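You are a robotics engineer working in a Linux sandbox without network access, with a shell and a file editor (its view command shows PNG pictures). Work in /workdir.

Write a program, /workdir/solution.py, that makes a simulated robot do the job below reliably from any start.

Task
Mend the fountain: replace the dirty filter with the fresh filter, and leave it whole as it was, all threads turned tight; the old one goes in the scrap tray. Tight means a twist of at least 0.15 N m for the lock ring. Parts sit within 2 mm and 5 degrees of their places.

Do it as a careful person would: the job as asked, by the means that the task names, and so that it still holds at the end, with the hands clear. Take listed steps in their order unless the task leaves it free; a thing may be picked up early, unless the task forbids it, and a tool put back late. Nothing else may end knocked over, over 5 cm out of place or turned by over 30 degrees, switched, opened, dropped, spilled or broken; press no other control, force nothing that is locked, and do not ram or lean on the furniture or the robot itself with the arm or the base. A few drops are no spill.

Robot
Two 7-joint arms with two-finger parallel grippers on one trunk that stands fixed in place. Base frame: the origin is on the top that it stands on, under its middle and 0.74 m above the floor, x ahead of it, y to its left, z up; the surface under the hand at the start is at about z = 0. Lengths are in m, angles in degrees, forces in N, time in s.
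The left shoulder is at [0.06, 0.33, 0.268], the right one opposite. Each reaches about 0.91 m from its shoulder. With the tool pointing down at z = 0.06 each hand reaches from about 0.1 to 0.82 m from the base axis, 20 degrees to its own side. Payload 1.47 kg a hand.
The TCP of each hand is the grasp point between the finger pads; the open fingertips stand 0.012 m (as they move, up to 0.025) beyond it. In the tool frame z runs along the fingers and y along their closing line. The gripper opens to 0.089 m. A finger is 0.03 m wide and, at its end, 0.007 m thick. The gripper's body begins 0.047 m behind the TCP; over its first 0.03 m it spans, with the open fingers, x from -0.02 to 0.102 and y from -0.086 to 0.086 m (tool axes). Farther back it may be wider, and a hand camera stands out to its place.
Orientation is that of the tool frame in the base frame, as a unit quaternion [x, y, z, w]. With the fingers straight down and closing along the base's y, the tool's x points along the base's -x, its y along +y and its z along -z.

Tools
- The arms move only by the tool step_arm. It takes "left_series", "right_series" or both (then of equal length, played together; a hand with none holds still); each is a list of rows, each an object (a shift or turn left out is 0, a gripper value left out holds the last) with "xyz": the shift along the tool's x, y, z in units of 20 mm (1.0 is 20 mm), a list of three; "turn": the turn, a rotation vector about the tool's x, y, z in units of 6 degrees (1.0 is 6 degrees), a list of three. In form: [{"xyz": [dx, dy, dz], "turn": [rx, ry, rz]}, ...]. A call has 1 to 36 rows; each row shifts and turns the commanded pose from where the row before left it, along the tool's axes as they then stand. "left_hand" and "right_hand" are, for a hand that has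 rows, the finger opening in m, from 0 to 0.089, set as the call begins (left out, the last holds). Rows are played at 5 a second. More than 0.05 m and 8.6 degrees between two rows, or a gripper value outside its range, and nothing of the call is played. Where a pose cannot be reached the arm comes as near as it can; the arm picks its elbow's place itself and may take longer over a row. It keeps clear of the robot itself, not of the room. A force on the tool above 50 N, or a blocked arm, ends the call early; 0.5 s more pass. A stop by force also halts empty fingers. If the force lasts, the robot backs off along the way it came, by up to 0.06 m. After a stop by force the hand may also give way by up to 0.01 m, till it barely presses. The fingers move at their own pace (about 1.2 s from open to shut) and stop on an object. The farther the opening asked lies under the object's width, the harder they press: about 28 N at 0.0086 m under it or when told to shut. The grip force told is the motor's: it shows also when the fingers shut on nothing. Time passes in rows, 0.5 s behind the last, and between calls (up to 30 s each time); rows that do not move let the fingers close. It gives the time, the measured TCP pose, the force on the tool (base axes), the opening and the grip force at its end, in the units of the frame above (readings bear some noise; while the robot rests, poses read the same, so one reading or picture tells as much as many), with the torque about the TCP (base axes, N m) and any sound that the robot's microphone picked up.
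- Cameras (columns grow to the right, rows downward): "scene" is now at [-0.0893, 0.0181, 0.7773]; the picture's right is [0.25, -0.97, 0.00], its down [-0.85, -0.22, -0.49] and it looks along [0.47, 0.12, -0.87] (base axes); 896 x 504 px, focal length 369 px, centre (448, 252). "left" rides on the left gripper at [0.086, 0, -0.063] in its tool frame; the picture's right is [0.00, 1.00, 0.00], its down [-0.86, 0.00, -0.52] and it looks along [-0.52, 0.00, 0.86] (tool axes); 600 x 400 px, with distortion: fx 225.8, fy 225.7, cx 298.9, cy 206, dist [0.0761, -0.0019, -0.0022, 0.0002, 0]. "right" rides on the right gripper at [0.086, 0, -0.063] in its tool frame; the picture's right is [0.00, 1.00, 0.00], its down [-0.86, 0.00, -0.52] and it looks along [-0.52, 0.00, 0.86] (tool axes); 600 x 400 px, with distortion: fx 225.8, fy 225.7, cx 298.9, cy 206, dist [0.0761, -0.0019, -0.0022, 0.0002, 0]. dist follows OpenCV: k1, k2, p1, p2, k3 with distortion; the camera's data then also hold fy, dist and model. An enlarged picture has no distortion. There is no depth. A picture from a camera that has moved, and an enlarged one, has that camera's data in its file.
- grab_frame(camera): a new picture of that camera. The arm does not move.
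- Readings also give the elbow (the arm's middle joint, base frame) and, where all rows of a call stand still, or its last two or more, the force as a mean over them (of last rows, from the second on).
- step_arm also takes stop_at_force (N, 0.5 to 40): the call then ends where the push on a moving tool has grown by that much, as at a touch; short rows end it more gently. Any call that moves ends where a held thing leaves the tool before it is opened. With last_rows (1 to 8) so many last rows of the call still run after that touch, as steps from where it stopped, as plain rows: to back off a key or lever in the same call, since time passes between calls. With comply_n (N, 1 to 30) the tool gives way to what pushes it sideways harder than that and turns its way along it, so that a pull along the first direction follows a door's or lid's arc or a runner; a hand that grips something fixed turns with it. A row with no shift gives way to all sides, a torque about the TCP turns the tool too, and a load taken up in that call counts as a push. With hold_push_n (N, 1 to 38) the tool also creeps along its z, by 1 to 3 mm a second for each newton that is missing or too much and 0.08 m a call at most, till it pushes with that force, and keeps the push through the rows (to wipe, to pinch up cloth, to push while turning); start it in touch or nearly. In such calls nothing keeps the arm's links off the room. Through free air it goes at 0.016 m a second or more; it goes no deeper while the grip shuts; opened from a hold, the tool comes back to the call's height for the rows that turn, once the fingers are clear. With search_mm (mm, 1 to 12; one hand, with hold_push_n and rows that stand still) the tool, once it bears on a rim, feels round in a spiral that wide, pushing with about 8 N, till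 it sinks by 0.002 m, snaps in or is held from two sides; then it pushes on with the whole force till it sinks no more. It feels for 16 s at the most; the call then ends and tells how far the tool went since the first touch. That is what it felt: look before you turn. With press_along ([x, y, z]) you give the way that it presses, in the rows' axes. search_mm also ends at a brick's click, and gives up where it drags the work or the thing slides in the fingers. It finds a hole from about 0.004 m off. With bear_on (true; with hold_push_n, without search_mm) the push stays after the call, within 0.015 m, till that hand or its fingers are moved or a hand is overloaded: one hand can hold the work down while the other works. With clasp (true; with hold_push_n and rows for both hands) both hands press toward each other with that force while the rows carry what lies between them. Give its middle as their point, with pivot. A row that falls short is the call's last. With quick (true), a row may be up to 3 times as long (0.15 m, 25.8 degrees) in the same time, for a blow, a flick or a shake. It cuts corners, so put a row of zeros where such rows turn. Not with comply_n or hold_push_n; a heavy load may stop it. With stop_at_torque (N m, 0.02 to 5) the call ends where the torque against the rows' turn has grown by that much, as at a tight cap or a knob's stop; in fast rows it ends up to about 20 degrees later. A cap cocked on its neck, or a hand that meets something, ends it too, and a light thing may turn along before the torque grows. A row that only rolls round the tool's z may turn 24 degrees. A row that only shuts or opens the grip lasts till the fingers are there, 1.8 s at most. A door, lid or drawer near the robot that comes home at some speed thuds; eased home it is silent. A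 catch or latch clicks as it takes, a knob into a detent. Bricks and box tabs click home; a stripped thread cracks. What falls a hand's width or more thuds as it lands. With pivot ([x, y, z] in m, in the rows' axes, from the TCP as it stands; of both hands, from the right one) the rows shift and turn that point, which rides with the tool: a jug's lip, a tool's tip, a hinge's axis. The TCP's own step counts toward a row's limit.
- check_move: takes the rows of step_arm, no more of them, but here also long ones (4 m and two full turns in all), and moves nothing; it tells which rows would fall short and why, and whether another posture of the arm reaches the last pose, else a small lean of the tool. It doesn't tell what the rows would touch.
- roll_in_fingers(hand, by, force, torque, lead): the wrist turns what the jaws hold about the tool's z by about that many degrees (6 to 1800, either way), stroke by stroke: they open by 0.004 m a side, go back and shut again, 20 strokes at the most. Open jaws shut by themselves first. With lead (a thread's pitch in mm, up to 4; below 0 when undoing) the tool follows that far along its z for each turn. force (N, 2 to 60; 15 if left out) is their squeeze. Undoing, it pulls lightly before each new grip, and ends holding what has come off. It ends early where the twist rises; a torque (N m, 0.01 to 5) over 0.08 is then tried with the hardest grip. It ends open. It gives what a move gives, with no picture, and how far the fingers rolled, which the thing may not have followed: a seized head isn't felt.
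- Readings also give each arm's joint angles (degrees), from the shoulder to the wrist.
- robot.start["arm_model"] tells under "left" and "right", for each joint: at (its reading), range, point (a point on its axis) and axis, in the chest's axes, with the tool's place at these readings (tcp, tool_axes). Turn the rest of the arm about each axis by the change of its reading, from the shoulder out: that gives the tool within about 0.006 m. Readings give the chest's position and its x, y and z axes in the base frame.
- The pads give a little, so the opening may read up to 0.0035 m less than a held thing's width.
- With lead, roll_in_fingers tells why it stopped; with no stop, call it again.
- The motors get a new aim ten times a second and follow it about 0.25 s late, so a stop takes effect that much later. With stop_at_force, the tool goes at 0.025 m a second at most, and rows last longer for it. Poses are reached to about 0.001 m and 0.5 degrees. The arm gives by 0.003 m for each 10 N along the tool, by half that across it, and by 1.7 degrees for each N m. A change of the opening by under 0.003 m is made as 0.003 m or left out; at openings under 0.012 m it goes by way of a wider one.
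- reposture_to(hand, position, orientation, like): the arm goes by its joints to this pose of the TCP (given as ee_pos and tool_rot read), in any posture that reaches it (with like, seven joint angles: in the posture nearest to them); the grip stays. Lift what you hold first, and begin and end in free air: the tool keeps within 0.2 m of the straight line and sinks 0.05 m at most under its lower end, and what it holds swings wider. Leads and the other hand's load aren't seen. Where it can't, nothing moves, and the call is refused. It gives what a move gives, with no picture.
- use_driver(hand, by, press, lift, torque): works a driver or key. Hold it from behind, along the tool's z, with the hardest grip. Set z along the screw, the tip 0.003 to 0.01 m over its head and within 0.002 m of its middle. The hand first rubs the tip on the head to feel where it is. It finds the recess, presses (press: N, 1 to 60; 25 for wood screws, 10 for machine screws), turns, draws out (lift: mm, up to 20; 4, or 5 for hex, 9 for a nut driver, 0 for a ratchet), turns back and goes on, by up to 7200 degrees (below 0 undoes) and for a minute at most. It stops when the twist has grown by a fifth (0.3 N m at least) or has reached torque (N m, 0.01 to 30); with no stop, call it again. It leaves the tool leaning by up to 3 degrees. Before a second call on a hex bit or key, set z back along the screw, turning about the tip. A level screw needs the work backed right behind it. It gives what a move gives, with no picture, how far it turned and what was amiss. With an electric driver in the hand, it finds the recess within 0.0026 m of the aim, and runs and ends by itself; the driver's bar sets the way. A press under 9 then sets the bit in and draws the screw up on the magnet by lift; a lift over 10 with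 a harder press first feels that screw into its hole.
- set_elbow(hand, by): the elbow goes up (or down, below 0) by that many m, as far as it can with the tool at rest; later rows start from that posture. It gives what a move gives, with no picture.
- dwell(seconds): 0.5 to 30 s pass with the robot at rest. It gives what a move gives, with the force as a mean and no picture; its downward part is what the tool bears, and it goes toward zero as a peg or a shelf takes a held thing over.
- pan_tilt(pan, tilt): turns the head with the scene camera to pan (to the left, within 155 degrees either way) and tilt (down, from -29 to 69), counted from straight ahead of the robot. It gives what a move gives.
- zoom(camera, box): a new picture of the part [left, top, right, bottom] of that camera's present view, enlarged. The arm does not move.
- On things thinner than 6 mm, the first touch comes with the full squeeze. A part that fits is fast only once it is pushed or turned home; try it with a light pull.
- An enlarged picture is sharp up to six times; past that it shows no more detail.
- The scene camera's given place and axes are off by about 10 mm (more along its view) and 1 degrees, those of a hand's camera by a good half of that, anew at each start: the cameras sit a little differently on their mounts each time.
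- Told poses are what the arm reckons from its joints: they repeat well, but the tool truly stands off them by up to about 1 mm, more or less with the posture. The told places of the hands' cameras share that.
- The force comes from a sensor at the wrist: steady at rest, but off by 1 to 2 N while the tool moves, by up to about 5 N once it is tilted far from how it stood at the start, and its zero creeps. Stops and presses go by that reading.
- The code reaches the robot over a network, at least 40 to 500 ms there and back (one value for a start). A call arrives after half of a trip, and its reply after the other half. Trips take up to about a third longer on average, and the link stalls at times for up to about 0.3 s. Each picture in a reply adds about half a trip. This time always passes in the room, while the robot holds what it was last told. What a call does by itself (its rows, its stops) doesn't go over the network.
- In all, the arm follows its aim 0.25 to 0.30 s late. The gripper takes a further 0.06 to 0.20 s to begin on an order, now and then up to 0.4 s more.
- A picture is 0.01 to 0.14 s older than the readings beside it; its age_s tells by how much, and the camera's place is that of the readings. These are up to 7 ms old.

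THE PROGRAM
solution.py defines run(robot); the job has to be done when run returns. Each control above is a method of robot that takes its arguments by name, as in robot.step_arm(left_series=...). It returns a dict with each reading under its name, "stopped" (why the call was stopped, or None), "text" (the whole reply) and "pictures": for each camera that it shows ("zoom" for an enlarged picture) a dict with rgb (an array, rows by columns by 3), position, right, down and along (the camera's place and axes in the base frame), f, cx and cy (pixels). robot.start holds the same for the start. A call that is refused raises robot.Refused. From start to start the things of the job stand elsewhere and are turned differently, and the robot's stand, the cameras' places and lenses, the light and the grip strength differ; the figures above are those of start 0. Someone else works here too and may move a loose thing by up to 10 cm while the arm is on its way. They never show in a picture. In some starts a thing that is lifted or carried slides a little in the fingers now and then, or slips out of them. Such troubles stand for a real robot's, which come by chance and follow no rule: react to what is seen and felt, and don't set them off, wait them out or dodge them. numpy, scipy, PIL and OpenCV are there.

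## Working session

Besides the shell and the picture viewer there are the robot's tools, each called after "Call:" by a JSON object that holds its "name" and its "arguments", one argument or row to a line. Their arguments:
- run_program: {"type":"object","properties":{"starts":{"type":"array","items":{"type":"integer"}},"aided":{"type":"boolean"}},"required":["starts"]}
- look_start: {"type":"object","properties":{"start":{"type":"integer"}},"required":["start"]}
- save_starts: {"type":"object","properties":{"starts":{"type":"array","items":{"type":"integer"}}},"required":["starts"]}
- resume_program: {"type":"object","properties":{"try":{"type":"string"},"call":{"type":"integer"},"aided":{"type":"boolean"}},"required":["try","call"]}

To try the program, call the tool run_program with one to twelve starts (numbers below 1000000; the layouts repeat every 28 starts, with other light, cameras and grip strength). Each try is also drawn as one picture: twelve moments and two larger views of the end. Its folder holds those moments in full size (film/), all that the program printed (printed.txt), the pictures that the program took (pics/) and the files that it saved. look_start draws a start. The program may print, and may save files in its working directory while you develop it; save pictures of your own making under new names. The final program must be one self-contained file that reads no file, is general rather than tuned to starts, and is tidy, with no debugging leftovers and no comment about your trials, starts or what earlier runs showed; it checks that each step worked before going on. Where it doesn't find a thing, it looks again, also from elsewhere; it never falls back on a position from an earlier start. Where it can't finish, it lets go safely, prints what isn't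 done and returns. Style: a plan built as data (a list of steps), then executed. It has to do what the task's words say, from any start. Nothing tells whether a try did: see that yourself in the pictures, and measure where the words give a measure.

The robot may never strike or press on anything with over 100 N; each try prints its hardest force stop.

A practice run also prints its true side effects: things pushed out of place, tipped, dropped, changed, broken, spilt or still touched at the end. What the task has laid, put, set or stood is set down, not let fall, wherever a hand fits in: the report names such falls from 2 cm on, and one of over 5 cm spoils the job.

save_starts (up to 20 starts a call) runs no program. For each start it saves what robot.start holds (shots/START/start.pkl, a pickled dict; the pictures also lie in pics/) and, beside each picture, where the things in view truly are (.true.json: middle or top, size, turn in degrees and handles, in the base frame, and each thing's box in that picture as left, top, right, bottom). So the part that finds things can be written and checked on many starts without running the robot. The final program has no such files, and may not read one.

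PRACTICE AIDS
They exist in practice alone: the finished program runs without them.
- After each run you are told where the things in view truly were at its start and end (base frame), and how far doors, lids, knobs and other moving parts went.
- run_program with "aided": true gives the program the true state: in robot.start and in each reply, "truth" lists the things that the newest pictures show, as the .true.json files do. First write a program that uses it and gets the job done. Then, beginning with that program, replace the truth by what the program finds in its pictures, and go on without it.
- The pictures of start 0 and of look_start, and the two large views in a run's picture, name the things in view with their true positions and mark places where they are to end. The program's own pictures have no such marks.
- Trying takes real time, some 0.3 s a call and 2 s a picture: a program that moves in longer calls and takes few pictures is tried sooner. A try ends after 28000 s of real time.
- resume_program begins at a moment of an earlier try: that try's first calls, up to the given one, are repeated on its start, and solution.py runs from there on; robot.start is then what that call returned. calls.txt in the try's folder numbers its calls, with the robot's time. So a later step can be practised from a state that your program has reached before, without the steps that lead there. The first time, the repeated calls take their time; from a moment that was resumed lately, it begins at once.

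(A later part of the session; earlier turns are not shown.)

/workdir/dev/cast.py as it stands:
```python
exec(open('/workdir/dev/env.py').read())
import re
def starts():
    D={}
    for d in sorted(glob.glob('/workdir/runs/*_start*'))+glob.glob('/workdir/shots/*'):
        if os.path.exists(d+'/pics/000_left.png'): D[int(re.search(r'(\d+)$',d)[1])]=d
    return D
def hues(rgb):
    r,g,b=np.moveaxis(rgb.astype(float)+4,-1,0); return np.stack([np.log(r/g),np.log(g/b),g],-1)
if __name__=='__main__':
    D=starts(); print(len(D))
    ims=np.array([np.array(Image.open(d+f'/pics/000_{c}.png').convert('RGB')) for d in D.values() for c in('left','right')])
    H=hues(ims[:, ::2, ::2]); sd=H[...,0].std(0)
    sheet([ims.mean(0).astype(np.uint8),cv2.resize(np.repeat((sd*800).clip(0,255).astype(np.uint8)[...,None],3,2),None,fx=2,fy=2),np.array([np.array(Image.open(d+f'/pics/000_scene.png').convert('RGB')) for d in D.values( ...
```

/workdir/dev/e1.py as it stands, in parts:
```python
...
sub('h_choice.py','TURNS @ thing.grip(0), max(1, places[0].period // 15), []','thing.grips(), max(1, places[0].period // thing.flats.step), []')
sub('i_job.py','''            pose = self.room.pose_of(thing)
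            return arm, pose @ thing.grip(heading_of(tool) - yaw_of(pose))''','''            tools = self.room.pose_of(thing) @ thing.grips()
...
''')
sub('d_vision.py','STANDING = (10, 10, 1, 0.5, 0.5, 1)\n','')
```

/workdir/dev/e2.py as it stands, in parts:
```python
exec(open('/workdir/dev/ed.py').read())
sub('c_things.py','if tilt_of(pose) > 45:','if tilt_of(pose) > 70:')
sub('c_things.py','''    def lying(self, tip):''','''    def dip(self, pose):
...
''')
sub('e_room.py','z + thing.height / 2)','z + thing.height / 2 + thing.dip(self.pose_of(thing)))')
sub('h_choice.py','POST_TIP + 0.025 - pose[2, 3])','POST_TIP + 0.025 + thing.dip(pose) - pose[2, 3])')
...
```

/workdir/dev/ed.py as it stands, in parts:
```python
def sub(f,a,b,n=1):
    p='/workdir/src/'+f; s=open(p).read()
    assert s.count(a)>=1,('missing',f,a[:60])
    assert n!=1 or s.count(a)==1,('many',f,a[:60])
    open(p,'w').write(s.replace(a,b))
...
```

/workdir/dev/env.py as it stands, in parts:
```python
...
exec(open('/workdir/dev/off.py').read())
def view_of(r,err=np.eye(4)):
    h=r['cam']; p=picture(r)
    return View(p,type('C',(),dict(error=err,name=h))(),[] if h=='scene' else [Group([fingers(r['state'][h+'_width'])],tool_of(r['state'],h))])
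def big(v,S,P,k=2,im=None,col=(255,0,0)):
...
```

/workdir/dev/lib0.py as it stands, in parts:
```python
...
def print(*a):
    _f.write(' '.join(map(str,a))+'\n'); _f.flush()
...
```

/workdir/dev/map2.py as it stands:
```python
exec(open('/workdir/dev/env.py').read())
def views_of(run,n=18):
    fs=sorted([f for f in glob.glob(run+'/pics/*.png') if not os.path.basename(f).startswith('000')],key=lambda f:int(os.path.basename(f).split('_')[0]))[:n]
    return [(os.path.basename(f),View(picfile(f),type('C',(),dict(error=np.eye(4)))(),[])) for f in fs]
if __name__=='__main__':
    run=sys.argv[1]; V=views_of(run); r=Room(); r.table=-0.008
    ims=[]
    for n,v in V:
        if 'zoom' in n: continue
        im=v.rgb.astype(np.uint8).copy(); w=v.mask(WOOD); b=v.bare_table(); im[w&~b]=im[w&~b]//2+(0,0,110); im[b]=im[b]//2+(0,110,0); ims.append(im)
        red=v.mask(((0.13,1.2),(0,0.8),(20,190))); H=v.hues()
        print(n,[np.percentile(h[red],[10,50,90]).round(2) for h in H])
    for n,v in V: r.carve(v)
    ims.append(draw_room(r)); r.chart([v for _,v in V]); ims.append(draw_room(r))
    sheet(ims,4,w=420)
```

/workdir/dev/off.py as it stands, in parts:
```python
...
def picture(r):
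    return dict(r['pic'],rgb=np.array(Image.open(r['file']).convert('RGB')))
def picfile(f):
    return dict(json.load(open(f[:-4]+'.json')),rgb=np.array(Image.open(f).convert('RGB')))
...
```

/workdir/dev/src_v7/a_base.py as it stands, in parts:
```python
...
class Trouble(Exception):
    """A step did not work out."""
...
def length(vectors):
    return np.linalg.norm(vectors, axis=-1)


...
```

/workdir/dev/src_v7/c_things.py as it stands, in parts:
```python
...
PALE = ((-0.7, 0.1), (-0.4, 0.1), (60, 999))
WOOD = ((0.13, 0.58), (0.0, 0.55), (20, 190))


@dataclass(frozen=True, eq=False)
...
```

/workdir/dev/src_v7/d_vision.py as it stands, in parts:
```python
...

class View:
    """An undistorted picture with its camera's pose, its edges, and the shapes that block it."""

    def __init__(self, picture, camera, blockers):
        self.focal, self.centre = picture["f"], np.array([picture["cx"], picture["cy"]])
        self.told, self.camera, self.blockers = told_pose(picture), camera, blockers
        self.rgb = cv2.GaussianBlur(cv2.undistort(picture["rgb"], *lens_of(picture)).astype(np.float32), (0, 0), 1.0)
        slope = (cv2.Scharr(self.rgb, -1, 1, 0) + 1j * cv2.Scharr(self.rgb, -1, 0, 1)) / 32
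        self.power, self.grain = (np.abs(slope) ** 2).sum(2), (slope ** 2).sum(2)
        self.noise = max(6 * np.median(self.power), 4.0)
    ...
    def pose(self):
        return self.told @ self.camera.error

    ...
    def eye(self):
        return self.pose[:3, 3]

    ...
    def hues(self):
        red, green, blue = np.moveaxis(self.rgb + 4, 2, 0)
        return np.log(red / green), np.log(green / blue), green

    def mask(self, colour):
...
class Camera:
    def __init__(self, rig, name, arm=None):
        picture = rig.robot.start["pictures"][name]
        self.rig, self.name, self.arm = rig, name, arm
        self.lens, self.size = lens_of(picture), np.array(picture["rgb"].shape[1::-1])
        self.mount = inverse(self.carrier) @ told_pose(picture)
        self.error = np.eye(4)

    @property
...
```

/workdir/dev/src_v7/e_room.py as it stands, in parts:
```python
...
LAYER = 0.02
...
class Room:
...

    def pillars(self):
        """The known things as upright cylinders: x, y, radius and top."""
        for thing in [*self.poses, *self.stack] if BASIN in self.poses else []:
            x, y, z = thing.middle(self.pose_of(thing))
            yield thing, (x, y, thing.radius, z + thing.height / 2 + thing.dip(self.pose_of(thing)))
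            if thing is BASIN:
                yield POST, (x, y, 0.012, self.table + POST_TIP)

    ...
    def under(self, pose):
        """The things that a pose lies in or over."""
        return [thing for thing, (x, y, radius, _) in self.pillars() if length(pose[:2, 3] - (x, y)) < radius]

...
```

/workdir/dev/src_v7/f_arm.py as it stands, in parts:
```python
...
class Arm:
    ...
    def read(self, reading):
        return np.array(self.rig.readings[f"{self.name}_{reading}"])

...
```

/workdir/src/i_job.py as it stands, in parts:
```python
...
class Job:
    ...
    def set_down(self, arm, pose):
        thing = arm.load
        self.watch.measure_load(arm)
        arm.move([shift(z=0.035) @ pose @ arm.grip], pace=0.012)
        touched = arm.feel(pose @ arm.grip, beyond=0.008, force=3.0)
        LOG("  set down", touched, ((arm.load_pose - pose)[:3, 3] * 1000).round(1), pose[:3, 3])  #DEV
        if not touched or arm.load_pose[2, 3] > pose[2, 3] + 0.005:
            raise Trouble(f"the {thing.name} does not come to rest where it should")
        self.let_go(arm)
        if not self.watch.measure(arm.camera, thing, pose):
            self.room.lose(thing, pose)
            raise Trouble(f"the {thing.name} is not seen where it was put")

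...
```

```bash
cd /workdir && cat > dev/x.py <<'E'
exec(open('/workdir/dev/ed.py').read())
sub('c_things.py','''WOOD = ((0.13, 0.58), (0.0, 0.55), (20, 190))
''','''WOOD = ((0.13, 0.58), (0.0, 0.55), (20, 190))
NEUTRAL = (0.015, 0.05)     # the hue of the room's grey things
''')
sub('d_vision.py','''class View:
''','''def hues_of(rgb):
    red, green, blue = np.moveaxis(rgb + 4.0, -1, 0)
    return np.log(red / green), np.log(green / blue)


def white_balance(picture):
    """The gains for red, green and blue that make the picture's commonest greyish hue neutral."""
    rgb = cv2.GaussianBlur(picture["rgb"].astype(np.float32), (0, 0), 1.5)
    hues, grey = np.transpose(hues_of(rgb[(70 < rgb[..., 1]) & (rgb[..., 1] < 210)])), np.zeros(2)
    for reach in (0.25, 0.15, 0.1, 0.06, 0.06):
        grey = np.median(np.vstack([grey, hues[length(hues - grey) < reach]]), 0)
    redness, yellowness = grey - NEUTRAL
    return np.exp([-redness, 0, yellowness], dtype=np.float32)


class View:
''')
sub('d_vision.py','''        red, green, blue = np.moveaxis(self.rgb + 4, 2, 0)
        return np.log(red / green), np.log(green / blue), green
''','''        """Redness, yellowness and brightness without the camera's colour cast. What is burnt out stays white."""
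        gains = self.camera.gains
        return *hues_of(np.minimum(self.rgb * gains, 255 * gains.min())), self.rgb[..., 1] + 4
''')
sub('d_vision.py','''        self.error = np.eye(4)
''','''        self.error, self.gains = np.eye(4), white_balance(picture)
''')
E
python3 dev/x.py
python3 - <<'E'
p='/workdir/dev/env.py'; s=open(p).read()
s=s.replace("dict(error=err,name=h)","dict(error=err,name=h,gains=gains_of(os.path.dirname(r['file']),h))")
s=s.replace("def view_of(","""_G={}
def gains_of(d,h):
    if os.environ.get('NOWB'): return np.ones(3,np.float32)
    if (d,h) not in _G: _G[d,h]=white_balance(picfile(f'{d}/000_{h}.png'))
    return _G[d,h]
def view_of(""",1)
open(p,'w').write(s)
p='/workdir/dev/map2.py'; s=open(p).read()
s=s.replace("dict(error=np.eye(4))","dict(error=np.eye(4),gains=gains_of(run+'/pics',cam_of(f,fs)))")
s=s.replace("def views_of","""def cam_of(f,fs):
    i=fs.index(f)
    while 'zoom' in fs[i]: i-=1
    return fs[i][:-4].split('_')[-1]
def views_of""")
open(p,'w').write(s)
E
ls runs/055_start1010/pics | head -30 | tr '\n' ' '; python3 dev/map2.py runs/055_start1010; (NOWB=1 python3 dev/hue.py runs/051_* runs/053_* runs/052_*; echo; python3 dev/hue.py runs/051_* runs/053_* runs/052_*) 2>&1 | cut -c1-220
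```

```text
000_left.json 000_left.png 000_right.json 000_right.png 000_scene.json 000_scene.png 009_scene.json 009_scene.png 010_zoom.json 010_zoom.png 016_left.json 016_left.png 021_left.json 021_left.png 026_left.json 026_left.png 030_left.json 030_left.png 040_right.json 040_right.png 045_right.json 045_right.png 050_right.json 050_right.png 056_right.json 056_right.png 065_zoom.json 065_zoom.png 068_zoom.json 068_zoom.png 009_scene.png [array([0.28, 0.41, 0.46]), array([0.16, 0.28, 0.36]), array([ 47.78,  63.54, 100.05])]
016_left.png [array([0.26, 0.45, 0.56]), array([0.25, 0.35, 0.49]), array([ 48.88,  64.18, 100.27])]
021_left.png [array([0.32, 0.43, 0.53]), array([0.21, 0.31, 0.41]), array([47.48, 62.92, 76.94])]
026_left.png [array([0.26, 0.41, 0.49]), array([0.15, 0.28, 0.38]), array([46.07, 63.45, 84.81])]
030_left.png [array([0.28, 0.4 , 0.48]), array([0.13, 0.26, 0.33]), array([44.31, 62.17, 90.24])]
040_right.png [array([0.39, 0.45, 0.49]), array([0.28, 0.34, 0.4 ]), array([57.12, 74.15, 82.68])]
045_right.png [array([0.4 , 0.45, 0.48]), array([0.27, 0.33, 0.39]), array([48.28, 59.38, 69.06])]
050_right.png [array([0.33, 0.41, 0.46]), array([0.18, 0.28, 0.35]), array([44.85, 57.96, 78.63])]
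056_right.png [array([0.29, 0.41, 0.45]), array([0.13, 0.28, 0.34]), array([39.87, 54.37, 78.07])]
('dirty filter', 'measure') 31 share [0.86 0.99 1.  ] | 0.00 0.12 in (-0.08, 0.19) | 0.13 0.32 in (-0.04, 0.9) | 124.96 224.03 in (25, 235) ('051_start87', 254)
('dirty filter', 'on post') 36 share [0.88 0.94 1.  ] | 0.00 0.12 in (-0.08, 0.19) | 0.16 0.32 in (-0.04, 0.9) | 106.60 153.45 in (25, 235) ('053_start104', 238)
('drinking dish', 'measure') 89 share [0.82 0.96 1.  ] | -0.05 0.05 in (-0.14, 0.12) | -0.09 0.04 in (-0.14, 0.14) | 168.80 258.63 in (105, 999) ('052_start79', 289)
('drinking dish', 'on post') 66 share [0.99 1.   1.  ] | -0.06 0.05 in (-0.14, 0.12) | -0.09 0.05 in (-0.14, 0.14) | 161.71 249.33 in (105, 999) ('052_start79', 201)
('flower stem', 'measure') 78 share [0.86 1.   1.  ] | -0.63 -0.42 in (-2.0, -0.2) | 0.53 0.82 in (0.2, 3.0) | 90.34 220.19 in (25, 999) ('051_start92', 148)
('flower stem', 'on post') 68 share [0.56 0.59 0.89] | -0.62 -0.45 in (-2.0, -0.2) | 0.61 0.80 in (0.2, 3.0) | 105.64 169.95 in (25, 999) ('051_start85', 419)
('fresh filter', 'measure') 49 share [0.92 0.99 1.  ] | -0.06 0.05 in (-0.14, 0.12) | -0.09 0.04 in (-0.14, 0.14) | 178.71 258.40 in (105, 999) ('051_start88', 86)
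('fresh filter', 'on post') 31 share [0.99 1.   1.  ] | -0.07 0.04 in (-0.14, 0.12) | -0.09 0.06 in (-0.14, 0.14) | 162.54 227.86 in (105, 999) ('052_start103', 283)
('lock ring', 'measure') 77 share [0.79 0.84 0.91] | -0.12 0.01 in (-0.25, 0.1) | -0.16 0.00 in (-0.3, 0.08) | 99.73 168.49 in (20, 190) ('051_start89', 197)
('lock ring', 'on post') 139 share [0.79 0.79 0.92] | -0.11 0.01 in (-0.25, 0.1) | -0.14 0.02 in (-0.3, 0.08) | 83.15 139.79 in (20, 190) ('051_start105', 162)
('nozzle cap', 'measure') 67 share [0.7  0.84 1.  ] | 0.07 0.26 in (-0.1, 0.5) | 0.92 1.50 in (0.8, 9.0) | 141.52 240.58 in (50, 999) ('051_start84', 112)
('nozzle cap', 'on post') 121 share [0.74 0.91 1.  ] | 0.12 0.29 in (-0.1, 0.5) | 0.93 1.43 in (0.8, 9.0) | 123.81 202.09 in (50, 999) ('051_start92', 100)
('petal ring', 'measure') 83 share [0.55 1.   1.  ] | 0.13 0.37 in (0.12, 0.8) | -0.21 -0.05 in (-0.6, -0.03) | 109.67 227.07 in (40, 999) ('052_start98', 142)
('petal ring', 'on post') 101 share [0.84 0.84 0.94] | 0.24 0.41 in (0.12, 0.8) | -0.21 -0.06 in (-0.6, -0.03) | 115.31 203.57 in (40, 999) ('053_start104', 88)
('scrap tray', 'measure') 31 share [0.52 0.57 0.75] | -0.09 0.05 in (-0.25, 0.1) | -0.16 0.01 in (-0.3, 0.08) | 39.87 64.18 in (15, 125) ('051_start86', 242)

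('dirty filter', 'measure') 31 share [0.86 0.99 1.  ] | 0.04 0.07 in (-0.08, 0.19) | 0.22 0.27 in (-0.04, 0.9) | 124.96 224.03 in (25, 235) ('051_start87', 254)
('dirty filter', 'on post') 36 share [0.93 0.95 1.  ] | 0.04 0.08 in (-0.08, 0.19) | 0.23 0.27 in (-0.04, 0.9) | 106.60 153.45 in (25, 235) ('053_start98', 233)
('drinking dish', 'measure') 89 share [0.82 0.97 1.  ] | -0.03 0.00 in (-0.14, 0.12) | -0.04 0.02 in (-0.14, 0.14) | 168.80 258.63 in (105, 999) ('052_start79', 289)
('drinking dish', 'on post') 66 share [0.99 1.   1.  ] | -0.03 -0.00 in (-0.14, 0.12) | -0.03 0.02 in (-0.14, 0.14) | 161.71 249.33 in (105, 999) ('052_start79', 201)
('flower stem', 'measure') 78 share [0.88 1.   1.  ] | -0.61 -0.43 in (-2.0, -0.2) | 0.51 0.77 in (0.2, 3.0) | 90.34 220.19 in (25, 999) ('051_start92', 148)
('flower stem', 'on post') 68 share [0.57 0.59 0.89] | -0.61 -0.50 in (-2.0, -0.2) | 0.63 0.80 in (0.2, 3.0) | 105.64 169.95 in (25, 999) ('051_start85', 419)
('fresh filter', 'measure') 49 share [0.92 0.99 1.  ] | -0.04 0.01 in (-0.14, 0.12) | -0.04 0.04 in (-0.14, 0.14) | 178.71 258.40 in (105, 999) ('051_start88', 86)
('fresh filter', 'on post') 31 share [0.99 1.   1.  ] | -0.03 -0.01 in (-0.14, 0.12) | -0.02 0.02 in (-0.14, 0.14) | 162.54 227.86 in (105, 999) ('052_start103', 283)
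('lock ring', 'measure') 77 share [0.83 0.85 0.91] | -0.08 -0.04 in (-0.25, 0.1) | -0.08 -0.03 in (-0.3, 0.08) | 99.73 168.49 in (20, 190) ('052_start103', 315)
('lock ring', 'on post') 139 share [0.79 0.79 0.93] | -0.08 -0.04 in (-0.25, 0.1) | -0.08 -0.02 in (-0.3, 0.08) | 83.15 139.79 in (20, 190) ('051_start105', 162)
('nozzle cap', 'measure') 67 share [0.7  0.87 1.  ] | 0.01 0.20 in (-0.1, 0.5) | 0.93 1.44 in (0.8, 9.0) | 141.52 240.58 in (50, 999) ('051_start84', 112)
('nozzle cap', 'on post') 121 share [0.75 0.89 1.  ] | 0.15 0.23 in (-0.1, 0.5) | 0.94 1.41 in (0.8, 9.0) | 123.81 202.09 in (50, 999) ('051_start92', 100)
('petal ring', 'measure') 83 share [0.18 1.   1.  ] | 0.06 0.33 in (0.12, 0.8) | -0.15 -0.06 in (-0.6, -0.03) | 109.67 227.07 in (40, 999) ('052_start98', 142)
('petal ring', 'on post') 101 share [0.84 0.84 0.95] | 0.24 0.35 in (0.12, 0.8) | -0.15 -0.09 in (-0.6, -0.03) | 115.31 203.57 in (40, 999) ('053_start104', 88)
('scrap tray', 'measure') 31 share [0.52 0.57 0.75] | -0.05 -0.00 in (-0.25, 0.1) | -0.09 -0.03 in (-0.3, 0.08) | 39.87 64.18 in (15, 125) ('051_start86', 242)
```

View /workdir/dev/m.jpg

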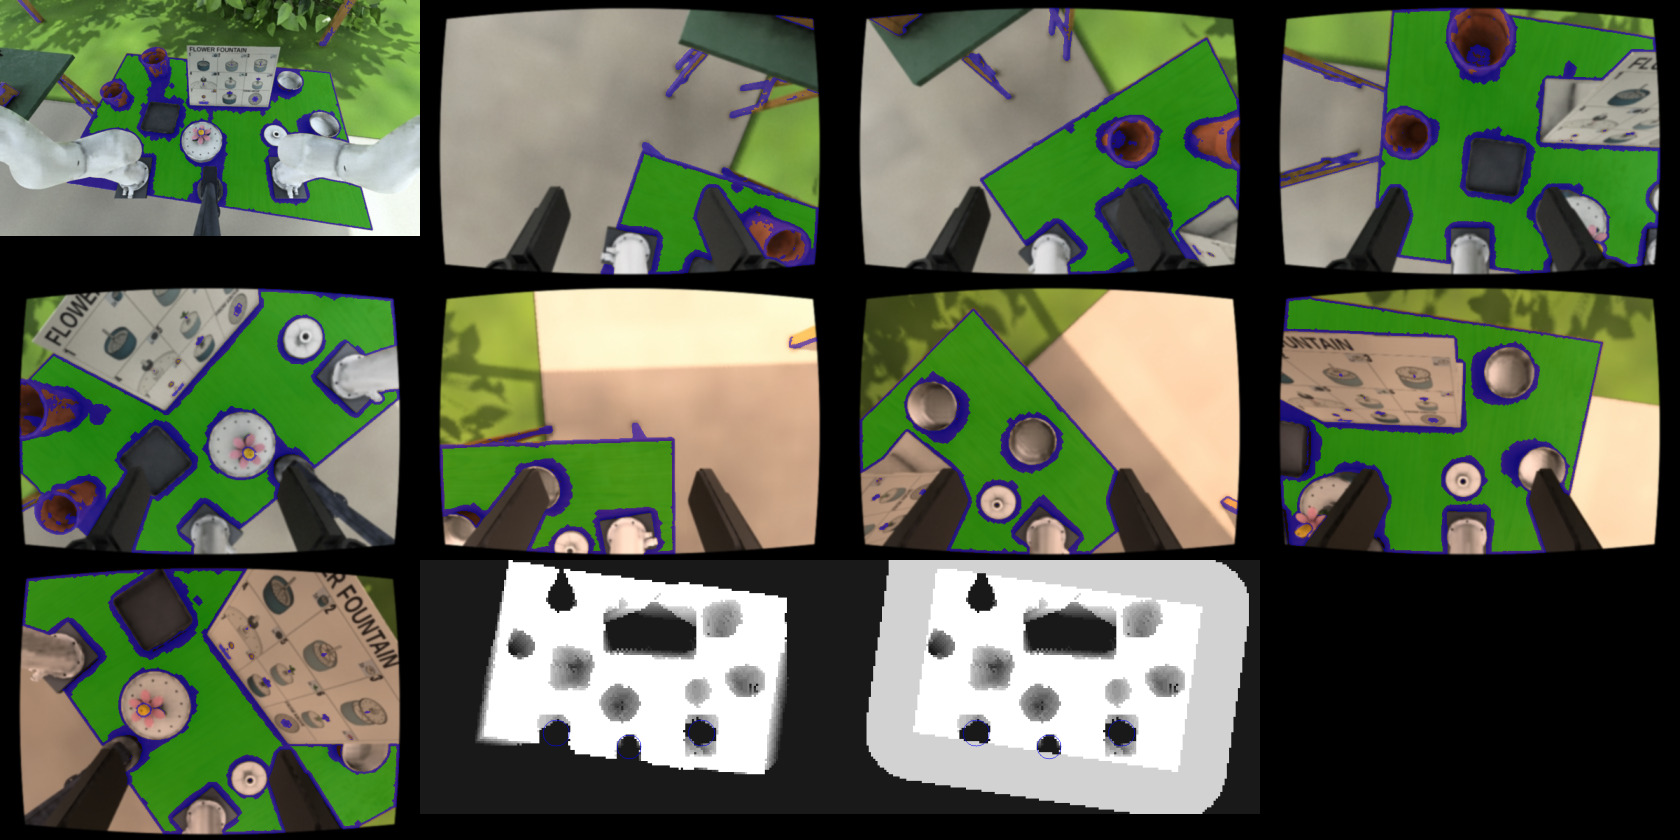

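```bash
cd /workdir && cat > dev/x.py <<'E'
exec(open('/workdir/dev/ed.py').read())
sub('d_vision.py','''        """Redness, yellowness and brightness without the camera's colour cast. What is burnt out stays white."""
        gains = self.camera.gains
        return *hues_of(np.minimum(self.rgb * gains, 255 * gains.min())), self.rgb[..., 1] + 4
''','''        """Redness, yellowness and brightness without the camera's cast. A burnt-out channel counts as brightest."""
        balanced = self.rgb * self.camera.gains
        return *hues_of(np.where(self.rgb > 248, balanced.max(2, keepdims=True), balanced)), self.rgb[..., 1] + 4
''')
sub('e_room.py','''    def pillars(self):
''','''    def shun(self, thing, pose):
        """Put nothing down again where a thing did not come to rest."""
        near = length(self.cells[..., :2] - pose[:2, 3]) < thing.radius + 0.02
        self.heights[near] = self.heights[near].clip(LAYER)
        self.distances = None

    def pillars(self):
''')
sub('i_job.py','''            raise Trouble(f"the {thing.name} does not come to rest where it should")
''','''            if not self.room.under(pose):
                self.room.shun(thing, pose)
            raise Trouble(f"the {thing.name} does not come to rest where it should")
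''')
E
python3 dev/x.py; python3 dev/hue.py runs/051_* runs/053_* runs/052_* 2>&1 | cut -c1-220; ./build.sh final
python3 - <<'E'
exec(open('/workdir/dev/cast.py').read().split("if __name__")[0])
D=starts(); G={}
for s,d in D.items():
    for c in('scene','left','right'):
        G[s,c]=np.log(white_balance(picfile(d+f'/pics/000_{c}.png')))[[0,2]]
A=np.array(list(G.values())); K=list(G)
print(len(A),np.percentile(A,[0,1,5,50,95,99,100],axis=0).T.round(3))
for i in np.argsort(-length(A))[:8]: print(K[i],A[i])
E
```

```text
('dirty filter', 'measure') 31 share [0.86 0.99 1.  ] | 0.04 0.07 in (-0.08, 0.19) | 0.22 0.27 in (-0.04, 0.9) | 124.96 224.03 in (25, 235) ('051_start87', 254)
('dirty filter', 'on post') 36 share [0.93 0.95 1.  ] | 0.04 0.08 in (-0.08, 0.19) | 0.23 0.27 in (-0.04, 0.9) | 106.60 153.45 in (25, 235) ('053_start98', 233)
('drinking dish', 'measure') 89 share [0.82 0.97 1.  ] | -0.03 0.00 in (-0.14, 0.12) | -0.04 0.02 in (-0.14, 0.14) | 168.80 258.63 in (105, 999) ('052_start79', 289)
('drinking dish', 'on post') 66 share [0.99 1.   1.  ] | -0.03 0.00 in (-0.14, 0.12) | -0.03 0.02 in (-0.14, 0.14) | 161.71 249.33 in (105, 999) ('052_start79', 201)
('flower stem', 'measure') 78 share [0.88 1.   1.  ] | -0.61 -0.43 in (-2.0, -0.2) | 0.51 0.77 in (0.2, 3.0) | 90.34 220.19 in (25, 999) ('051_start92', 148)
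('flower stem', 'on post') 68 share [0.57 0.59 0.89] | -0.61 -0.50 in (-2.0, -0.2) | 0.63 0.80 in (0.2, 3.0) | 105.64 169.95 in (25, 999) ('051_start85', 419)
('fresh filter', 'measure') 49 share [0.92 0.99 1.  ] | -0.04 0.01 in (-0.14, 0.12) | -0.04 0.04 in (-0.14, 0.14) | 178.71 258.40 in (105, 999) ('051_start88', 86)
('fresh filter', 'on post') 31 share [0.99 1.   1.  ] | -0.03 -0.01 in (-0.14, 0.12) | -0.02 0.02 in (-0.14, 0.14) | 162.54 227.86 in (105, 999) ('052_start103', 283)
('lock ring', 'measure') 77 share [0.83 0.85 0.91] | -0.08 -0.04 in (-0.25, 0.1) | -0.08 -0.03 in (-0.3, 0.08) | 99.73 168.49 in (20, 190) ('052_start103', 315)
('lock ring', 'on post') 139 share [0.79 0.79 0.93] | -0.08 -0.04 in (-0.25, 0.1) | -0.08 -0.02 in (-0.3, 0.08) | 83.15 139.79 in (20, 190) ('051_start105', 162)
('nozzle cap', 'measure') 67 share [0.7  0.87 1.  ] | 0.11 0.20 in (-0.1, 0.5) | 0.93 1.44 in (0.8, 9.0) | 141.52 240.58 in (50, 999) ('051_start84', 112)
('nozzle cap', 'on post') 121 share [0.75 0.89 1.  ] | 0.15 0.23 in (-0.1, 0.5) | 0.94 1.41 in (0.8, 9.0) | 123.81 202.09 in (50, 999) ('051_start92', 100)
('petal ring', 'measure') 83 share [0.43 1.   1.  ] | 0.11 0.33 in (0.12, 0.8) | -0.15 -0.07 in (-0.6, -0.03) | 109.67 227.07 in (40, 999) ('052_start100', 132)
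('petal ring', 'on post') 101 share [0.84 0.84 0.95] | 0.25 0.35 in (0.12, 0.8) | -0.15 -0.09 in (-0.6, -0.03) | 115.31 203.57 in (40, 999) ('053_start104', 88)
('scrap tray', 'measure') 31 share [0.52 0.57 0.75] | -0.05 -0.00 in (-0.25, 0.1) | -0.09 -0.03 in (-0.3, 0.08) | 39.87 64.18 in (15, 125) ('051_start86', 242)
NO MEMBER other width 697
unused globals []
unused members []
long lines []
1669 solution.py
435 [[-0.17 -0.07 -0.05  0.    0.04  0.07  0.14]
 [-0.1  -0.08 -0.05  0.    0.06  0.09  0.12]]
(1010, 'right') [-0.17  0.12]
(60, 'right') [ 0.14 -0.07]
(66, 'right') [-0.1   0.09]
(213, 'scene') [-0.07  0.1 ]
(33, 'right') [-0.08  0.08]
(74, 'left') [ 0.1  -0.06]
(40, 'scene') [-0.06  0.1 ]
(89, 'scene') [-0.08  0.08]
```

Call:
{"name": "run_program", "arguments": {
  "starts": [1010,60,1020,1021,1022,1023,1024,1025,1026,1027,1028,1029]
}}

```text
start 1010: the program ran to its end; ended at 1007 s after 439 calls; force stops 0; side effects: none; picture: runs/057_start1010/film.png
truly, at the start (base frame, m): fountain basin middle [0.196, 0.036, 0.072], turned -64.0 degrees; drinking dish middle [0.196, 0.036, 0.073], turned -64.0 degrees; fresh filter middle [0.248, -0.318, 0.003], turned -88.0 degrees; flower stem middle [0.196, 0.036, 0.114], turned -64.0 degrees; petal ring middle [0.196, 0.036, 0.136], turned -64.0 degrees; lock ring middle [0.196, 0.036, 0.092], turned -64.0 degrees; nozzle cap middle [0.196, 0.036, 0.152], turned -64.0 degrees; scrap top [0.349, 0.252, -0.004], turned -98.0 degrees; fountain leaflet middle [0.517, -0.103, 0.125], turned -92.0 degrees; scrap tray middle [0.349, 0.252, 0.003], turned -98.0 degrees
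truly, at the end (base frame, m): fountain basin middle [0.196, 0.036, 0.072], turned -64.0 degrees; drinking dish middle [0.195, 0.036, 0.073], turned 56.0 degrees; flower stem middle [0.196, 0.036, 0.114], turned -65.0 degrees; petal ring middle [0.196, 0.035, 0.136], turned -64.0 degrees; lock ring middle [0.196, 0.036, 0.092], turned -144.0 degrees; nozzle cap middle [0.196, 0.036, 0.152], turned -65.0 degrees; dirty filter middle [0.35, 0.253, 0.007], turned 37.0 degrees; scrap top [0.349, 0.252, -0.004], turned -98.0 degrees; steel cat dish middle [0.292, -0.548, 0.013], turned -98.0 degrees; clay flowerpot middle [0.458, 0.489, 0.045], turned -98.0 degrees
put back the flower stem: the fingers missed the flower stem
The fountain is whole again with the fresh filter, and the dirty one lies in the scrap tray.

start 60: the program ran to its end; ended at 1042 s after 432 calls; force stops 1, the hardest at 50 N; side effects: none; picture: runs/057_start60/film.png
truly, at the start (base frame, m): fountain basin middle [0.27, -0.171, 0.079], turned -124.0 degrees; drinking dish middle [0.27, -0.171, 0.081], turned -124.0 degrees; fresh filter middle [0.245, -0.281, 0.008], turned -101.0 degrees; flower stem middle [0.271, -0.167, 0.121], turned -126.0 degrees; petal ring middle [0.271, -0.166, 0.143], turned -127.0 degrees; lock ring middle [0.27, -0.17, 0.099], turned -124.0 degrees; nozzle cap middle [0.271, -0.165, 0.159], turned -124.0 degrees; scrap top [0.222, 0.118, -0.002], turned 68.0 degrees; fountain leaflet middle [0.496, 0.148, 0.127], turned -86.0 degrees; scrap tray middle [0.222, 0.118, 0.005], turned 68.0 degrees; steel cat dish middle [0.392, -0.462, 0.016], turned -78.0 degrees; steel cat dish middle [0.618, -0.273, 0.016], turned -78.0 degrees
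truly, at the end (base frame, m): fountain basin middle [0.27, -0.177, 0.074], turned -124.0 degrees; drinking dish middle [0.271, -0.176, 0.076], turned -154.0 degrees; fresh filter middle [0.271, -0.177, 0.057], turned -4.0 degrees; flower stem middle [0.271, -0.177, 0.116], turned -124.0 degrees; petal ring middle [0.27, -0.176, 0.138], turned -125.0 degrees; lock ring middle [0.27, -0.177, 0.094], turned 166.0 degrees; nozzle cap middle [0.27, -0.177, 0.155], turned -62.0 degrees; dirty filter middle [0.224, 0.12, 0.009], turned -128.0 degrees; scrap top [0.222, 0.118, -0.002], turned 68.0 degrees; clay flowerpot middle [0.199, 0.57, 0.047], turned -78.0 degrees; clay flowerpot middle [0.464, 0.472, 0.058], turned -78.0 degrees
take off the drinking dish: the drinking dish does not come free
The fountain is whole again with the fresh filter, and the dirty one lies in the scrap tray.

start 1020: the program ran to its end; ended at 950 s after 420 calls; force stops 0; side effects: none; picture: runs/057_start1020/film.png
truly, at the start (base frame, m): fountain basin middle [0.198, -0.138, 0.071], turned -100.0 degrees; drinking dish middle [0.198, -0.138, 0.072], turned -100.0 degrees; fresh filter middle [0.256, -0.27, 0.002], turned -68.0 degrees; flower stem middle [0.198, -0.138, 0.113], turned -100.0 degrees; petal ring middle [0.198, -0.138, 0.135], turned -100.0 degrees; lock ring middle [0.198, -0.138, 0.091], turned -100.0 degrees; nozzle cap middle [0.198, -0.138, 0.151], turned -100.0 degrees; scrap top [0.255, 0.243, -0.005], turned -78.0 degrees; fountain leaflet middle [0.57, 0.098, 0.124], turned -72.0 degrees
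truly, at the end (base frame, m): fountain basin middle [0.198, -0.137, 0.071], turned -100.0 degrees; drinking dish middle [0.198, -0.136, 0.072], turned -100.0 degrees; fresh filter middle [0.198, -0.139, 0.054], turned 21.0 degrees; flower stem middle [0.199, -0.138, 0.113], turned -99.0 degrees; petal ring middle [0.198, -0.137, 0.135], turned -102.0 degrees; lock ring middle [0.198, -0.137, 0.091], turned -167.0 degrees; nozzle cap middle [0.198, -0.138, 0.151], turned -87.0 degrees; dirty filter middle [0.256, 0.243, 0.006], turned 162.0 degrees; scrap top [0.255, 0.243, -0.005], turned -78.0 degrees; clay flowerpot middle [0.277, 0.503, 0.044], turned -78.0 degrees
The fountain is whole again with the fresh filter, and the dirty one lies in the scrap tray.

start 1021: the program ran to its end; ended at 1107 s after 483 calls; force stops 0; side effects: none; picture: runs/057_start1021/film.png
truly, at the start (base frame, m): fountain basin middle [0.254, -0.282, 0.092], turned -112.0 degrees; drinking dish middle [0.254, -0.282, 0.093], turned -112.0 degrees; fresh filter middle [0.218, -0.335, 0.009], turned -76.0 degrees; flower stem middle [0.259, -0.274, 0.132], turned -111.0 degrees; petal ring middle [0.261, -0.27, 0.154], turned -111.0 degrees; lock ring middle [0.256, -0.278, 0.111], turned -112.0 degrees; nozzle cap middle [0.263, -0.268, 0.17], turned -112.0 degrees; dirty filter middle [0.252, -0.285, 0.075], turned -112.0 degrees; scrap top [0.276, 0.216, 0.002], turned -94.0 degrees; steel cat dish middle [0.268, -0.586, 0.019], turned -94.0 degrees; steel cat dish middle [0.538, -0.467, 0.019], turned -94.0 degrees; fountain leaflet middle [0.565, -0.094, 0.131], turned -97.0 degrees
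truly, at the end (base frame, m): fountain basin middle [0.309, -0.178, 0.078], turned -108.0 degrees; drinking dish middle [0.31, -0.178, 0.08], turned -48.0 degrees; fresh filter middle [0.309, -0.178, 0.061], turned 12.0 degrees; flower stem middle [0.309, -0.177, 0.12], turned -99.0 degrees; petal ring middle [0.309, -0.178, 0.142], turned -99.0 degrees; lock ring middle [0.309, -0.178, 0.098], turned 169.0 degrees; nozzle cap middle [0.309, -0.178, 0.158], turned -91.0 degrees; dirty filter middle [0.276, 0.216, 0.013], turned 161.0 degrees; scrap top [0.276, 0.216, 0.002], turned -94.0 degrees; steel cat dish middle [0.268, -0.586, 0.019], turned -94.0 degrees; clay flowerpot middle [0.37, 0.459, 0.051], turned -94.0 degrees
put back the drinking dish: the fingers missed the drinking dish
The fountain is whole again with the fresh filter, and the dirty one lies in the scrap tray.

start 1022: the program ran to its end; ended at 1055 s after 435 calls; force stops 0; side effects: none; picture: runs/057_start1022/film.png
truly, at the start (base frame, m): fountain basin middle [0.198, 0.166, 0.074], turned -94.0 degrees; drinking dish middle [0.198, 0.166, 0.076], turned -94.0 degrees; fresh filter middle [0.28, -0.138, 0.005], turned -83.0 degrees; flower stem middle [0.198, 0.166, 0.116], turned -94.0 degrees; petal ring middle [0.198, 0.166, 0.138], turned -94.0 degrees; nozzle cap middle [0.198, 0.166, 0.155], turned -94.0 degrees; scrap top [0.242, 0.427, -0.002], turned -87.0 degrees; fountain leaflet middle [0.515, 0.226, 0.127], turned -80.0 degrees; clay flowerpot middle [0.551, 0.545, 0.057], turned -87.0 degrees; clay flowerpot middle [0.303, 0.681, 0.047], turned -87.0 degrees; scrap tray middle [0.242, 0.427, 0.005], turned -87.0 degrees; steel cat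 dish middle [0.593, -0.214, 0.016], turned -87.0 degrees
truly, at the end (base frame, m): fountain basin middle [0.198, 0.167, 0.074], turned -94.0 degrees; drinking dish middle [0.198, 0.167, 0.076], turned -124.0 degrees; fresh filter middle [0.199, 0.167, 0.057], turned -94.0 degrees; flower stem middle [0.198, 0.167, 0.116], turned -93.0 degrees; petal ring middle [0.199, 0.167, 0.138], turned -95.0 degrees; lock ring middle [0.198, 0.167, 0.094], turned -41.0 degrees; nozzle cap middle [0.198, 0.167, 0.155], turned -91.0 degrees; dirty filter middle [0.245, 0.429, 0.009], turned -12.0 degrees; clay flowerpot middle [0.303, 0.681, 0.047], turned -87.0 degrees; clay flowerpot middle [0.551, 0.545, 0.057], turned -87.0 degrees
put in the fresh filter: the fingers missed the fresh filter
The fountain is whole again with the fresh filter, and the dirty one lies in the scrap tray.

start 1023: the program ran to its end; ended at 1011 s after 420 calls; force stops 1, the hardest at 50 N; side effects: none; picture: runs/057_start1023/film.png
truly, at the start (base frame, m): fountain basin middle [0.276, 0.12, 0.072], turned -128.0 degrees; drinking dish middle [0.276, 0.12, 0.074], turned -128.0 degrees; fresh filter middle [0.287, -0.188, 0.003], turned -94.0 degrees; flower stem middle [0.276, 0.12, 0.114], turned -128.0 degrees; petal ring middle [0.276, 0.12, 0.136], turned -128.0 degrees; lock ring middle [0.276, 0.12, 0.092], turned -128.0 degrees; nozzle cap middle [0.276, 0.12, 0.153], turned -128.0 degrees; scrap top [0.327, 0.368, -0.004], turned -99.0 degrees; fountain leaflet middle [0.551, 0.029, 0.125], turned -103.0 degrees; scrap tray middle [0.327, 0.368, 0.003], turned -99.0 degrees
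truly, at the end (base frame, m): fountain basin middle [0.276, 0.121, 0.072], turned -128.0 degrees; drinking dish middle [0.276, 0.12, 0.074], turned -98.0 degrees; fresh filter middle [0.276, 0.12, 0.055], turned 112.0 degrees; flower stem middle [0.276, 0.121, 0.114], turned -128.0 degrees; petal ring middle [0.276, 0.12, 0.136], turned 174.0 degrees; lock ring middle [0.276, 0.121, 0.092], turned 23.0 degrees; nozzle cap middle [0.276, 0.121, 0.153], turned -123.0 degrees; dirty filter middle [0.328, 0.369, 0.007], turned -69.0 degrees; scrap top [0.327, 0.368, -0.004], turned -99.0 degrees; clay flowerpot middle [0.439, 0.604, 0.045], turned -99.0 degrees
The fountain is whole again with the fresh filter, and the dirty one lies in the scrap tray.

start 1024: the program ran to its end; ended at 968 s after 417 calls; force stops 0; side effects: none; picture: runs/057_start1024/film.png
truly, at the start (base frame, m): fountain basin middle [0.307, 0.202, 0.078], turned -106.0 degrees; drinking dish middle [0.307, 0.202, 0.079], turned -106.0 degrees; fresh filter middle [0.123, -0.136, 0.009], turned -108.0 degrees; flower stem middle [0.307, 0.202, 0.12], turned -106.0 degrees; petal ring middle [0.307, 0.202, 0.142], turned -106.0 degrees; lock ring middle [0.307, 0.202, 0.098], turned -106.0 degrees; nozzle cap middle [0.307, 0.202, 0.158], turned -106.0 degrees; dirty filter middle [0.307, 0.202, 0.061], turned -106.0 degrees; scrap top [0.306, 0.428, 0.002], turned -94.0 degrees; clay flowerpot middle [0.396, 0.673, 0.051], turned -94.0 degrees; scrap tray middle [0.306, 0.428, 0.009], turned -94.0 degrees; clay flowerpot middle [0.627, 0.508, 0.061], turned -94.0 degrees; fountain leaflet middle [0.544, 0.146, 0.131], turned -94.0 degrees
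truly, at the end (base frame, m): fountain basin middle [0.308, 0.202, 0.078], turned -106.0 degrees; drinking dish middle [0.307, 0.203, 0.079], turned -16.0 degrees; fresh filter middle [0.308, 0.203, 0.061], turned -166.0 degrees; flower stem middle [0.307, 0.202, 0.12], turned -107.0 degrees; petal ring middle [0.308, 0.203, 0.142], turned -107.0 degrees; lock ring middle [0.308, 0.202, 0.098], turned -71.0 degrees; nozzle cap middle [0.308, 0.202, 0.158], turned -150.0 degrees; dirty filter middle [0.307, 0.428, 0.013], turned -33.0 degrees; scrap top [0.306, 0.428, 0.002], turned -94.0 degrees; clay flowerpot middle [0.396, 0.673, 0.051], turned -94.0 degrees
The fountain is whole again with the fresh filter, and the dirty one lies in the scrap tray.

start 1025: the program ran to its end; ended at 1025 s after 430 calls; force stops 1, the hardest at 50 N; side effects: none; picture: runs/057_start1025/film.png
truly, at the start (base frame, m): fountain basin middle [0.192, 0.126, 0.08], turned -107.0 degrees; drinking dish middle [0.192, 0.126, 0.082], turned -107.0 degrees; fresh filter middle [0.229, -0.121, 0.011], turned -98.0 degrees; flower stem middle [0.192, 0.126, 0.122], turned -107.0 degrees; petal ring middle [0.192, 0.126, 0.144], turned -107.0 degrees; lock ring middle [0.192, 0.126, 0.1], turned -107.0 degrees; nozzle cap middle [0.192, 0.126, 0.16], turned -107.0 degrees; dirty filter middle [0.192, 0.126, 0.063], turned -107.0 degrees; scrap top [0.274, 0.356, 0.004], turned -89.0 degrees; scrap tray middle [0.274, 0.356, 0.011], turned -89.0 degrees; clay flowerpot middle [0.342, 0.607, 0.053], turned -89.0 degrees; clay flowerpot middle [0.586, 0.464, 0.063], turned -89.0 degrees; fountain leaflet middle [0.552, 0.092, 0.133], turned -107.0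 degrees
truly, at the end (base frame, m): fountain basin middle [0.192, 0.127, 0.08], turned -107.0 degrees; drinking dish middle [0.192, 0.127, 0.082], turned -107.0 degrees; fresh filter middle [0.191, 0.126, 0.063], turned -170.0 degrees; flower stem middle [0.192, 0.127, 0.122], turned -107.0 degrees; petal ring middle [0.192, 0.127, 0.144], turned -105.0 degrees; lock ring middle [0.192, 0.127, 0.1], turned 49.0 degrees; nozzle cap middle [0.192, 0.127, 0.16], turned -129.0 degrees; dirty filter middle [0.286, 0.356, 0.015], turned -44.0 degrees; scrap top [0.274, 0.356, 0.004], turned -89.0 degrees; clay flowerpot middle [0.342, 0.607, 0.053], turned -89.0 degrees
put back the lock ring: the fingers missed the lock ring
The fountain is whole again with the fresh filter, and the dirty one lies in the scrap tray.

start 1026: the program ran to its end; ended at 991 s after 424 calls; force stops 0; side effects: none; picture: runs/057_start1026/film.png
truly, at the start (base frame, m): fountain basin middle [0.199, 0.089, 0.073], turned -73.0 degrees; drinking dish middle [0.199, 0.089, 0.075], turned -73.0 degrees; fresh filter middle [0.26, -0.117, 0.004], turned -92.0 degrees; flower stem middle [0.199, 0.089, 0.115], turned -73.0 degrees; petal ring middle [0.199, 0.089, 0.137], turned -73.0 degrees; nozzle cap middle [0.199, 0.089, 0.154], turned -73.0 degrees; scrap top [0.271, 0.402, -0.003], turned -86.0 degrees; clay flowerpot middle [0.331, 0.656, 0.046], turned -86.0 degrees; clay flowerpot middle [0.58, 0.521, 0.057], turned -86.0 degrees; scrap tray middle [0.271, 0.402, 0.004], turned -86.0 degrees; fountain leaflet middle [0.58, 0.066, 0.126], turned -90.0 degrees
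truly, at the end (base frame, m): fountain basin middle [0.199, 0.089, 0.073], turned -73.0 degrees; drinking dish middle [0.198, 0.09, 0.075], turned -73.0 degrees; fresh filter middle [0.198, 0.089, 0.056], turned 168.0 degrees; flower stem middle [0.199, 0.09, 0.115], turned -73.0 degrees; petal ring middle [0.198, 0.09, 0.137], turned 168.0 degrees; lock ring middle [0.199, 0.089, 0.093], turned 131.0 degrees; nozzle cap middle [0.199, 0.089, 0.154], turned -169.0 degrees; dirty filter middle [0.272, 0.403, 0.008], turned 3.0 degrees; scrap top [0.271, 0.402, -0.003], turned -86.0 degrees; clay flowerpot middle [0.331, 0.656, 0.046], turned -86.0 degrees
The fountain is whole again with the fresh filter, and the dirty one lies in the scrap tray.

start 1027: the program ran to its end; ended at 938 s after 417 calls; force stops 0; side effects: none; picture: runs/057_start1027/film.png
truly, at the start (base frame, m): fountain basin middle [0.227, 0.081, 0.076], turned -123.0 degrees; drinking dish middle [0.227, 0.081, 0.077], turned -123.0 degrees; fresh filter middle [0.181, -0.222, 0.007], turned -93.0 degrees; flower stem middle [0.227, 0.081, 0.118], turned -123.0 degrees; petal ring middle [0.227, 0.081, 0.14], turned -123.0 degrees; lock ring middle [0.227, 0.081, 0.096], turned -123.0 degrees; nozzle cap middle [0.227, 0.081, 0.156], turned -123.0 degrees; dirty filter middle [0.227, 0.081, 0.059], turned -123.0 degrees; scrap top [0.242, 0.335, 0.0], turned -94.0 degrees; fountain leaflet middle [0.518, -0.035, 0.128], turned -104.0 degrees; clay flowerpot middle [0.563, 0.414, 0.059], turned -94.0 degrees; scrap tray middle [0.242, 0.335, 0.007], turned -94.0 degrees; clay flowerpot middle [0.333, 0.58, 0.048], turned -94.0 degrees
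truly, at the end (base frame, m): fountain basin middle [0.227, 0.081, 0.076], turned -123.0 degrees; drinking dish middle [0.226, 0.081, 0.077], turned -123.0 degrees; fresh filter middle [0.226, 0.082, 0.059], turned -63.0 degrees; flower stem middle [0.227, 0.081, 0.118], turned -123.0 degrees; petal ring middle [0.226, 0.081, 0.14], turned -122.0 degrees; lock ring middle [0.227, 0.081, 0.096], turned -140.0 degrees; nozzle cap middle [0.227, 0.081, 0.156], turned 131.0 degrees; dirty filter middle [0.243, 0.336, 0.011], turned -63.0 degrees; scrap top [0.242, 0.335, 0.0], turned -94.0 degrees; clay flowerpot middle [0.333, 0.58, 0.048], turned -94.0 degrees
The fountain is whole again with the fresh filter, and the dirty one lies in the scrap tray.

start 1028: the program ran to its end; ended at 1028 s after 447 calls; force stops 0; side effects: none; picture: runs/057_start1028/film.png
truly, at the start (base frame, m): fountain basin middle [0.246, 0.262, 0.076], turned -73.0 degrees; drinking dish middle [0.246, 0.262, 0.078], turned -73.0 degrees; fresh filter middle [0.235, -0.057, 0.007], turned -80.0 degrees; flower stem middle [0.246, 0.262, 0.118], turned -73.0 degrees; petal ring middle [0.246, 0.262, 0.14], turned -73.0 degrees; lock ring middle [0.246, 0.262, 0.096], turned -73.0 degrees; nozzle cap middle [0.246, 0.262, 0.157], turned -73.0 degrees; scrap top [0.202, 0.508, 0.0], turned -80.0 degrees; fountain leaflet middle [0.486, 0.196, 0.129], turned -76.0 degrees; steel cat dish middle [0.63, -0.085, 0.018], turned -80.0 degrees; scrap tray middle [0.202, 0.508, 0.007], turned -80.0 degrees; steel cat dish middle [0.399, -0.269, 0.018], turned -80.0 degrees
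truly, at the end (base frame, m): fountain basin middle [0.246, 0.261, 0.076], turned -73.0 degrees; drinking dish middle [0.245, 0.262, 0.078], turned -43.0 degrees; fresh filter middle [0.247, 0.261, 0.059], turned -132.0 degrees; flower stem middle [0.246, 0.261, 0.118], turned -73.0 degrees; petal ring middle [0.246, 0.261, 0.14], turned -72.0 degrees; lock ring middle [0.246, 0.261, 0.096], turned -172.0 degrees; nozzle cap middle [0.246, 0.261, 0.157], turned -89.0 degrees; dirty filter middle [0.202, 0.511, 0.011], turned 40.0 degrees; scrap top [0.202, 0.508, 0.0], turned -80.0 degrees; clay flowerpot middle [0.495, 0.663, 0.06], turned -80.0 degrees
put in the fresh filter: the fresh filter slipped out of the fingers
The fountain is whole again with the fresh filter, and the dirty one lies in the scrap tray.

start 1029: the program ran to its end; ended at 961 s after 431 calls; force stops 0; side effects: none; picture: runs/057_start1029/film.png
truly, at the start (base frame, m): fountain basin middle [0.275, -0.196, 0.077], turned -127.0 degrees; drinking dish middle [0.275, -0.195, 0.078], turned -127.0 degrees; fresh filter middle [0.247, -0.317, 0.005], turned -104.0 degrees; flower stem middle [0.275, -0.193, 0.119], turned -127.0 degrees; petal ring middle [0.275, -0.192, 0.141], turned -127.0 degrees; lock ring middle [0.275, -0.194, 0.097], turned -127.0 degrees; nozzle cap middle [0.276, -0.191, 0.157], turned -127.0 degrees; dirty filter middle [0.275, -0.197, 0.06], turned -127.0 degrees; scrap top [0.248, 0.2, -0.004], turned -80.0 degrees; fountain leaflet middle [0.57, -0.041, 0.125], turned -80.0 degrees; steel cat dish middle [0.44, -0.579, 0.014], turned -80.0 degrees; steel cat dish middle [0.672, -0.396, 0.014], turned -80.0 degrees
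truly, at the end (base frame, m): fountain basin middle [0.272, -0.2, 0.072], turned -128.0 degrees; drinking dish middle [0.273, -0.2, 0.074], turned -98.0 degrees; fresh filter middle [0.272, -0.2, 0.055], turned -7.0 degrees; flower stem middle [0.272, -0.2, 0.114], turned -128.0 degrees; petal ring middle [0.272, -0.201, 0.136], turned -125.0 degrees; lock ring middle [0.272, -0.2, 0.092], turned -78.0 degrees; nozzle cap middle [0.272, -0.2, 0.153], turned -143.0 degrees; dirty filter middle [0.248, 0.2, 0.007], turned 174.0 degrees; scrap top [0.248, 0.2, -0.004], turned -80.0 degrees; steel cat dish middle [0.44, -0.579, 0.014], turned -80.0 degrees; clay flowerpot middle [0.279, 0.459, 0.045], turned -80.0 degrees
The fountain is whole again with the fresh filter, and the dirty one lies in the scrap tray.
```

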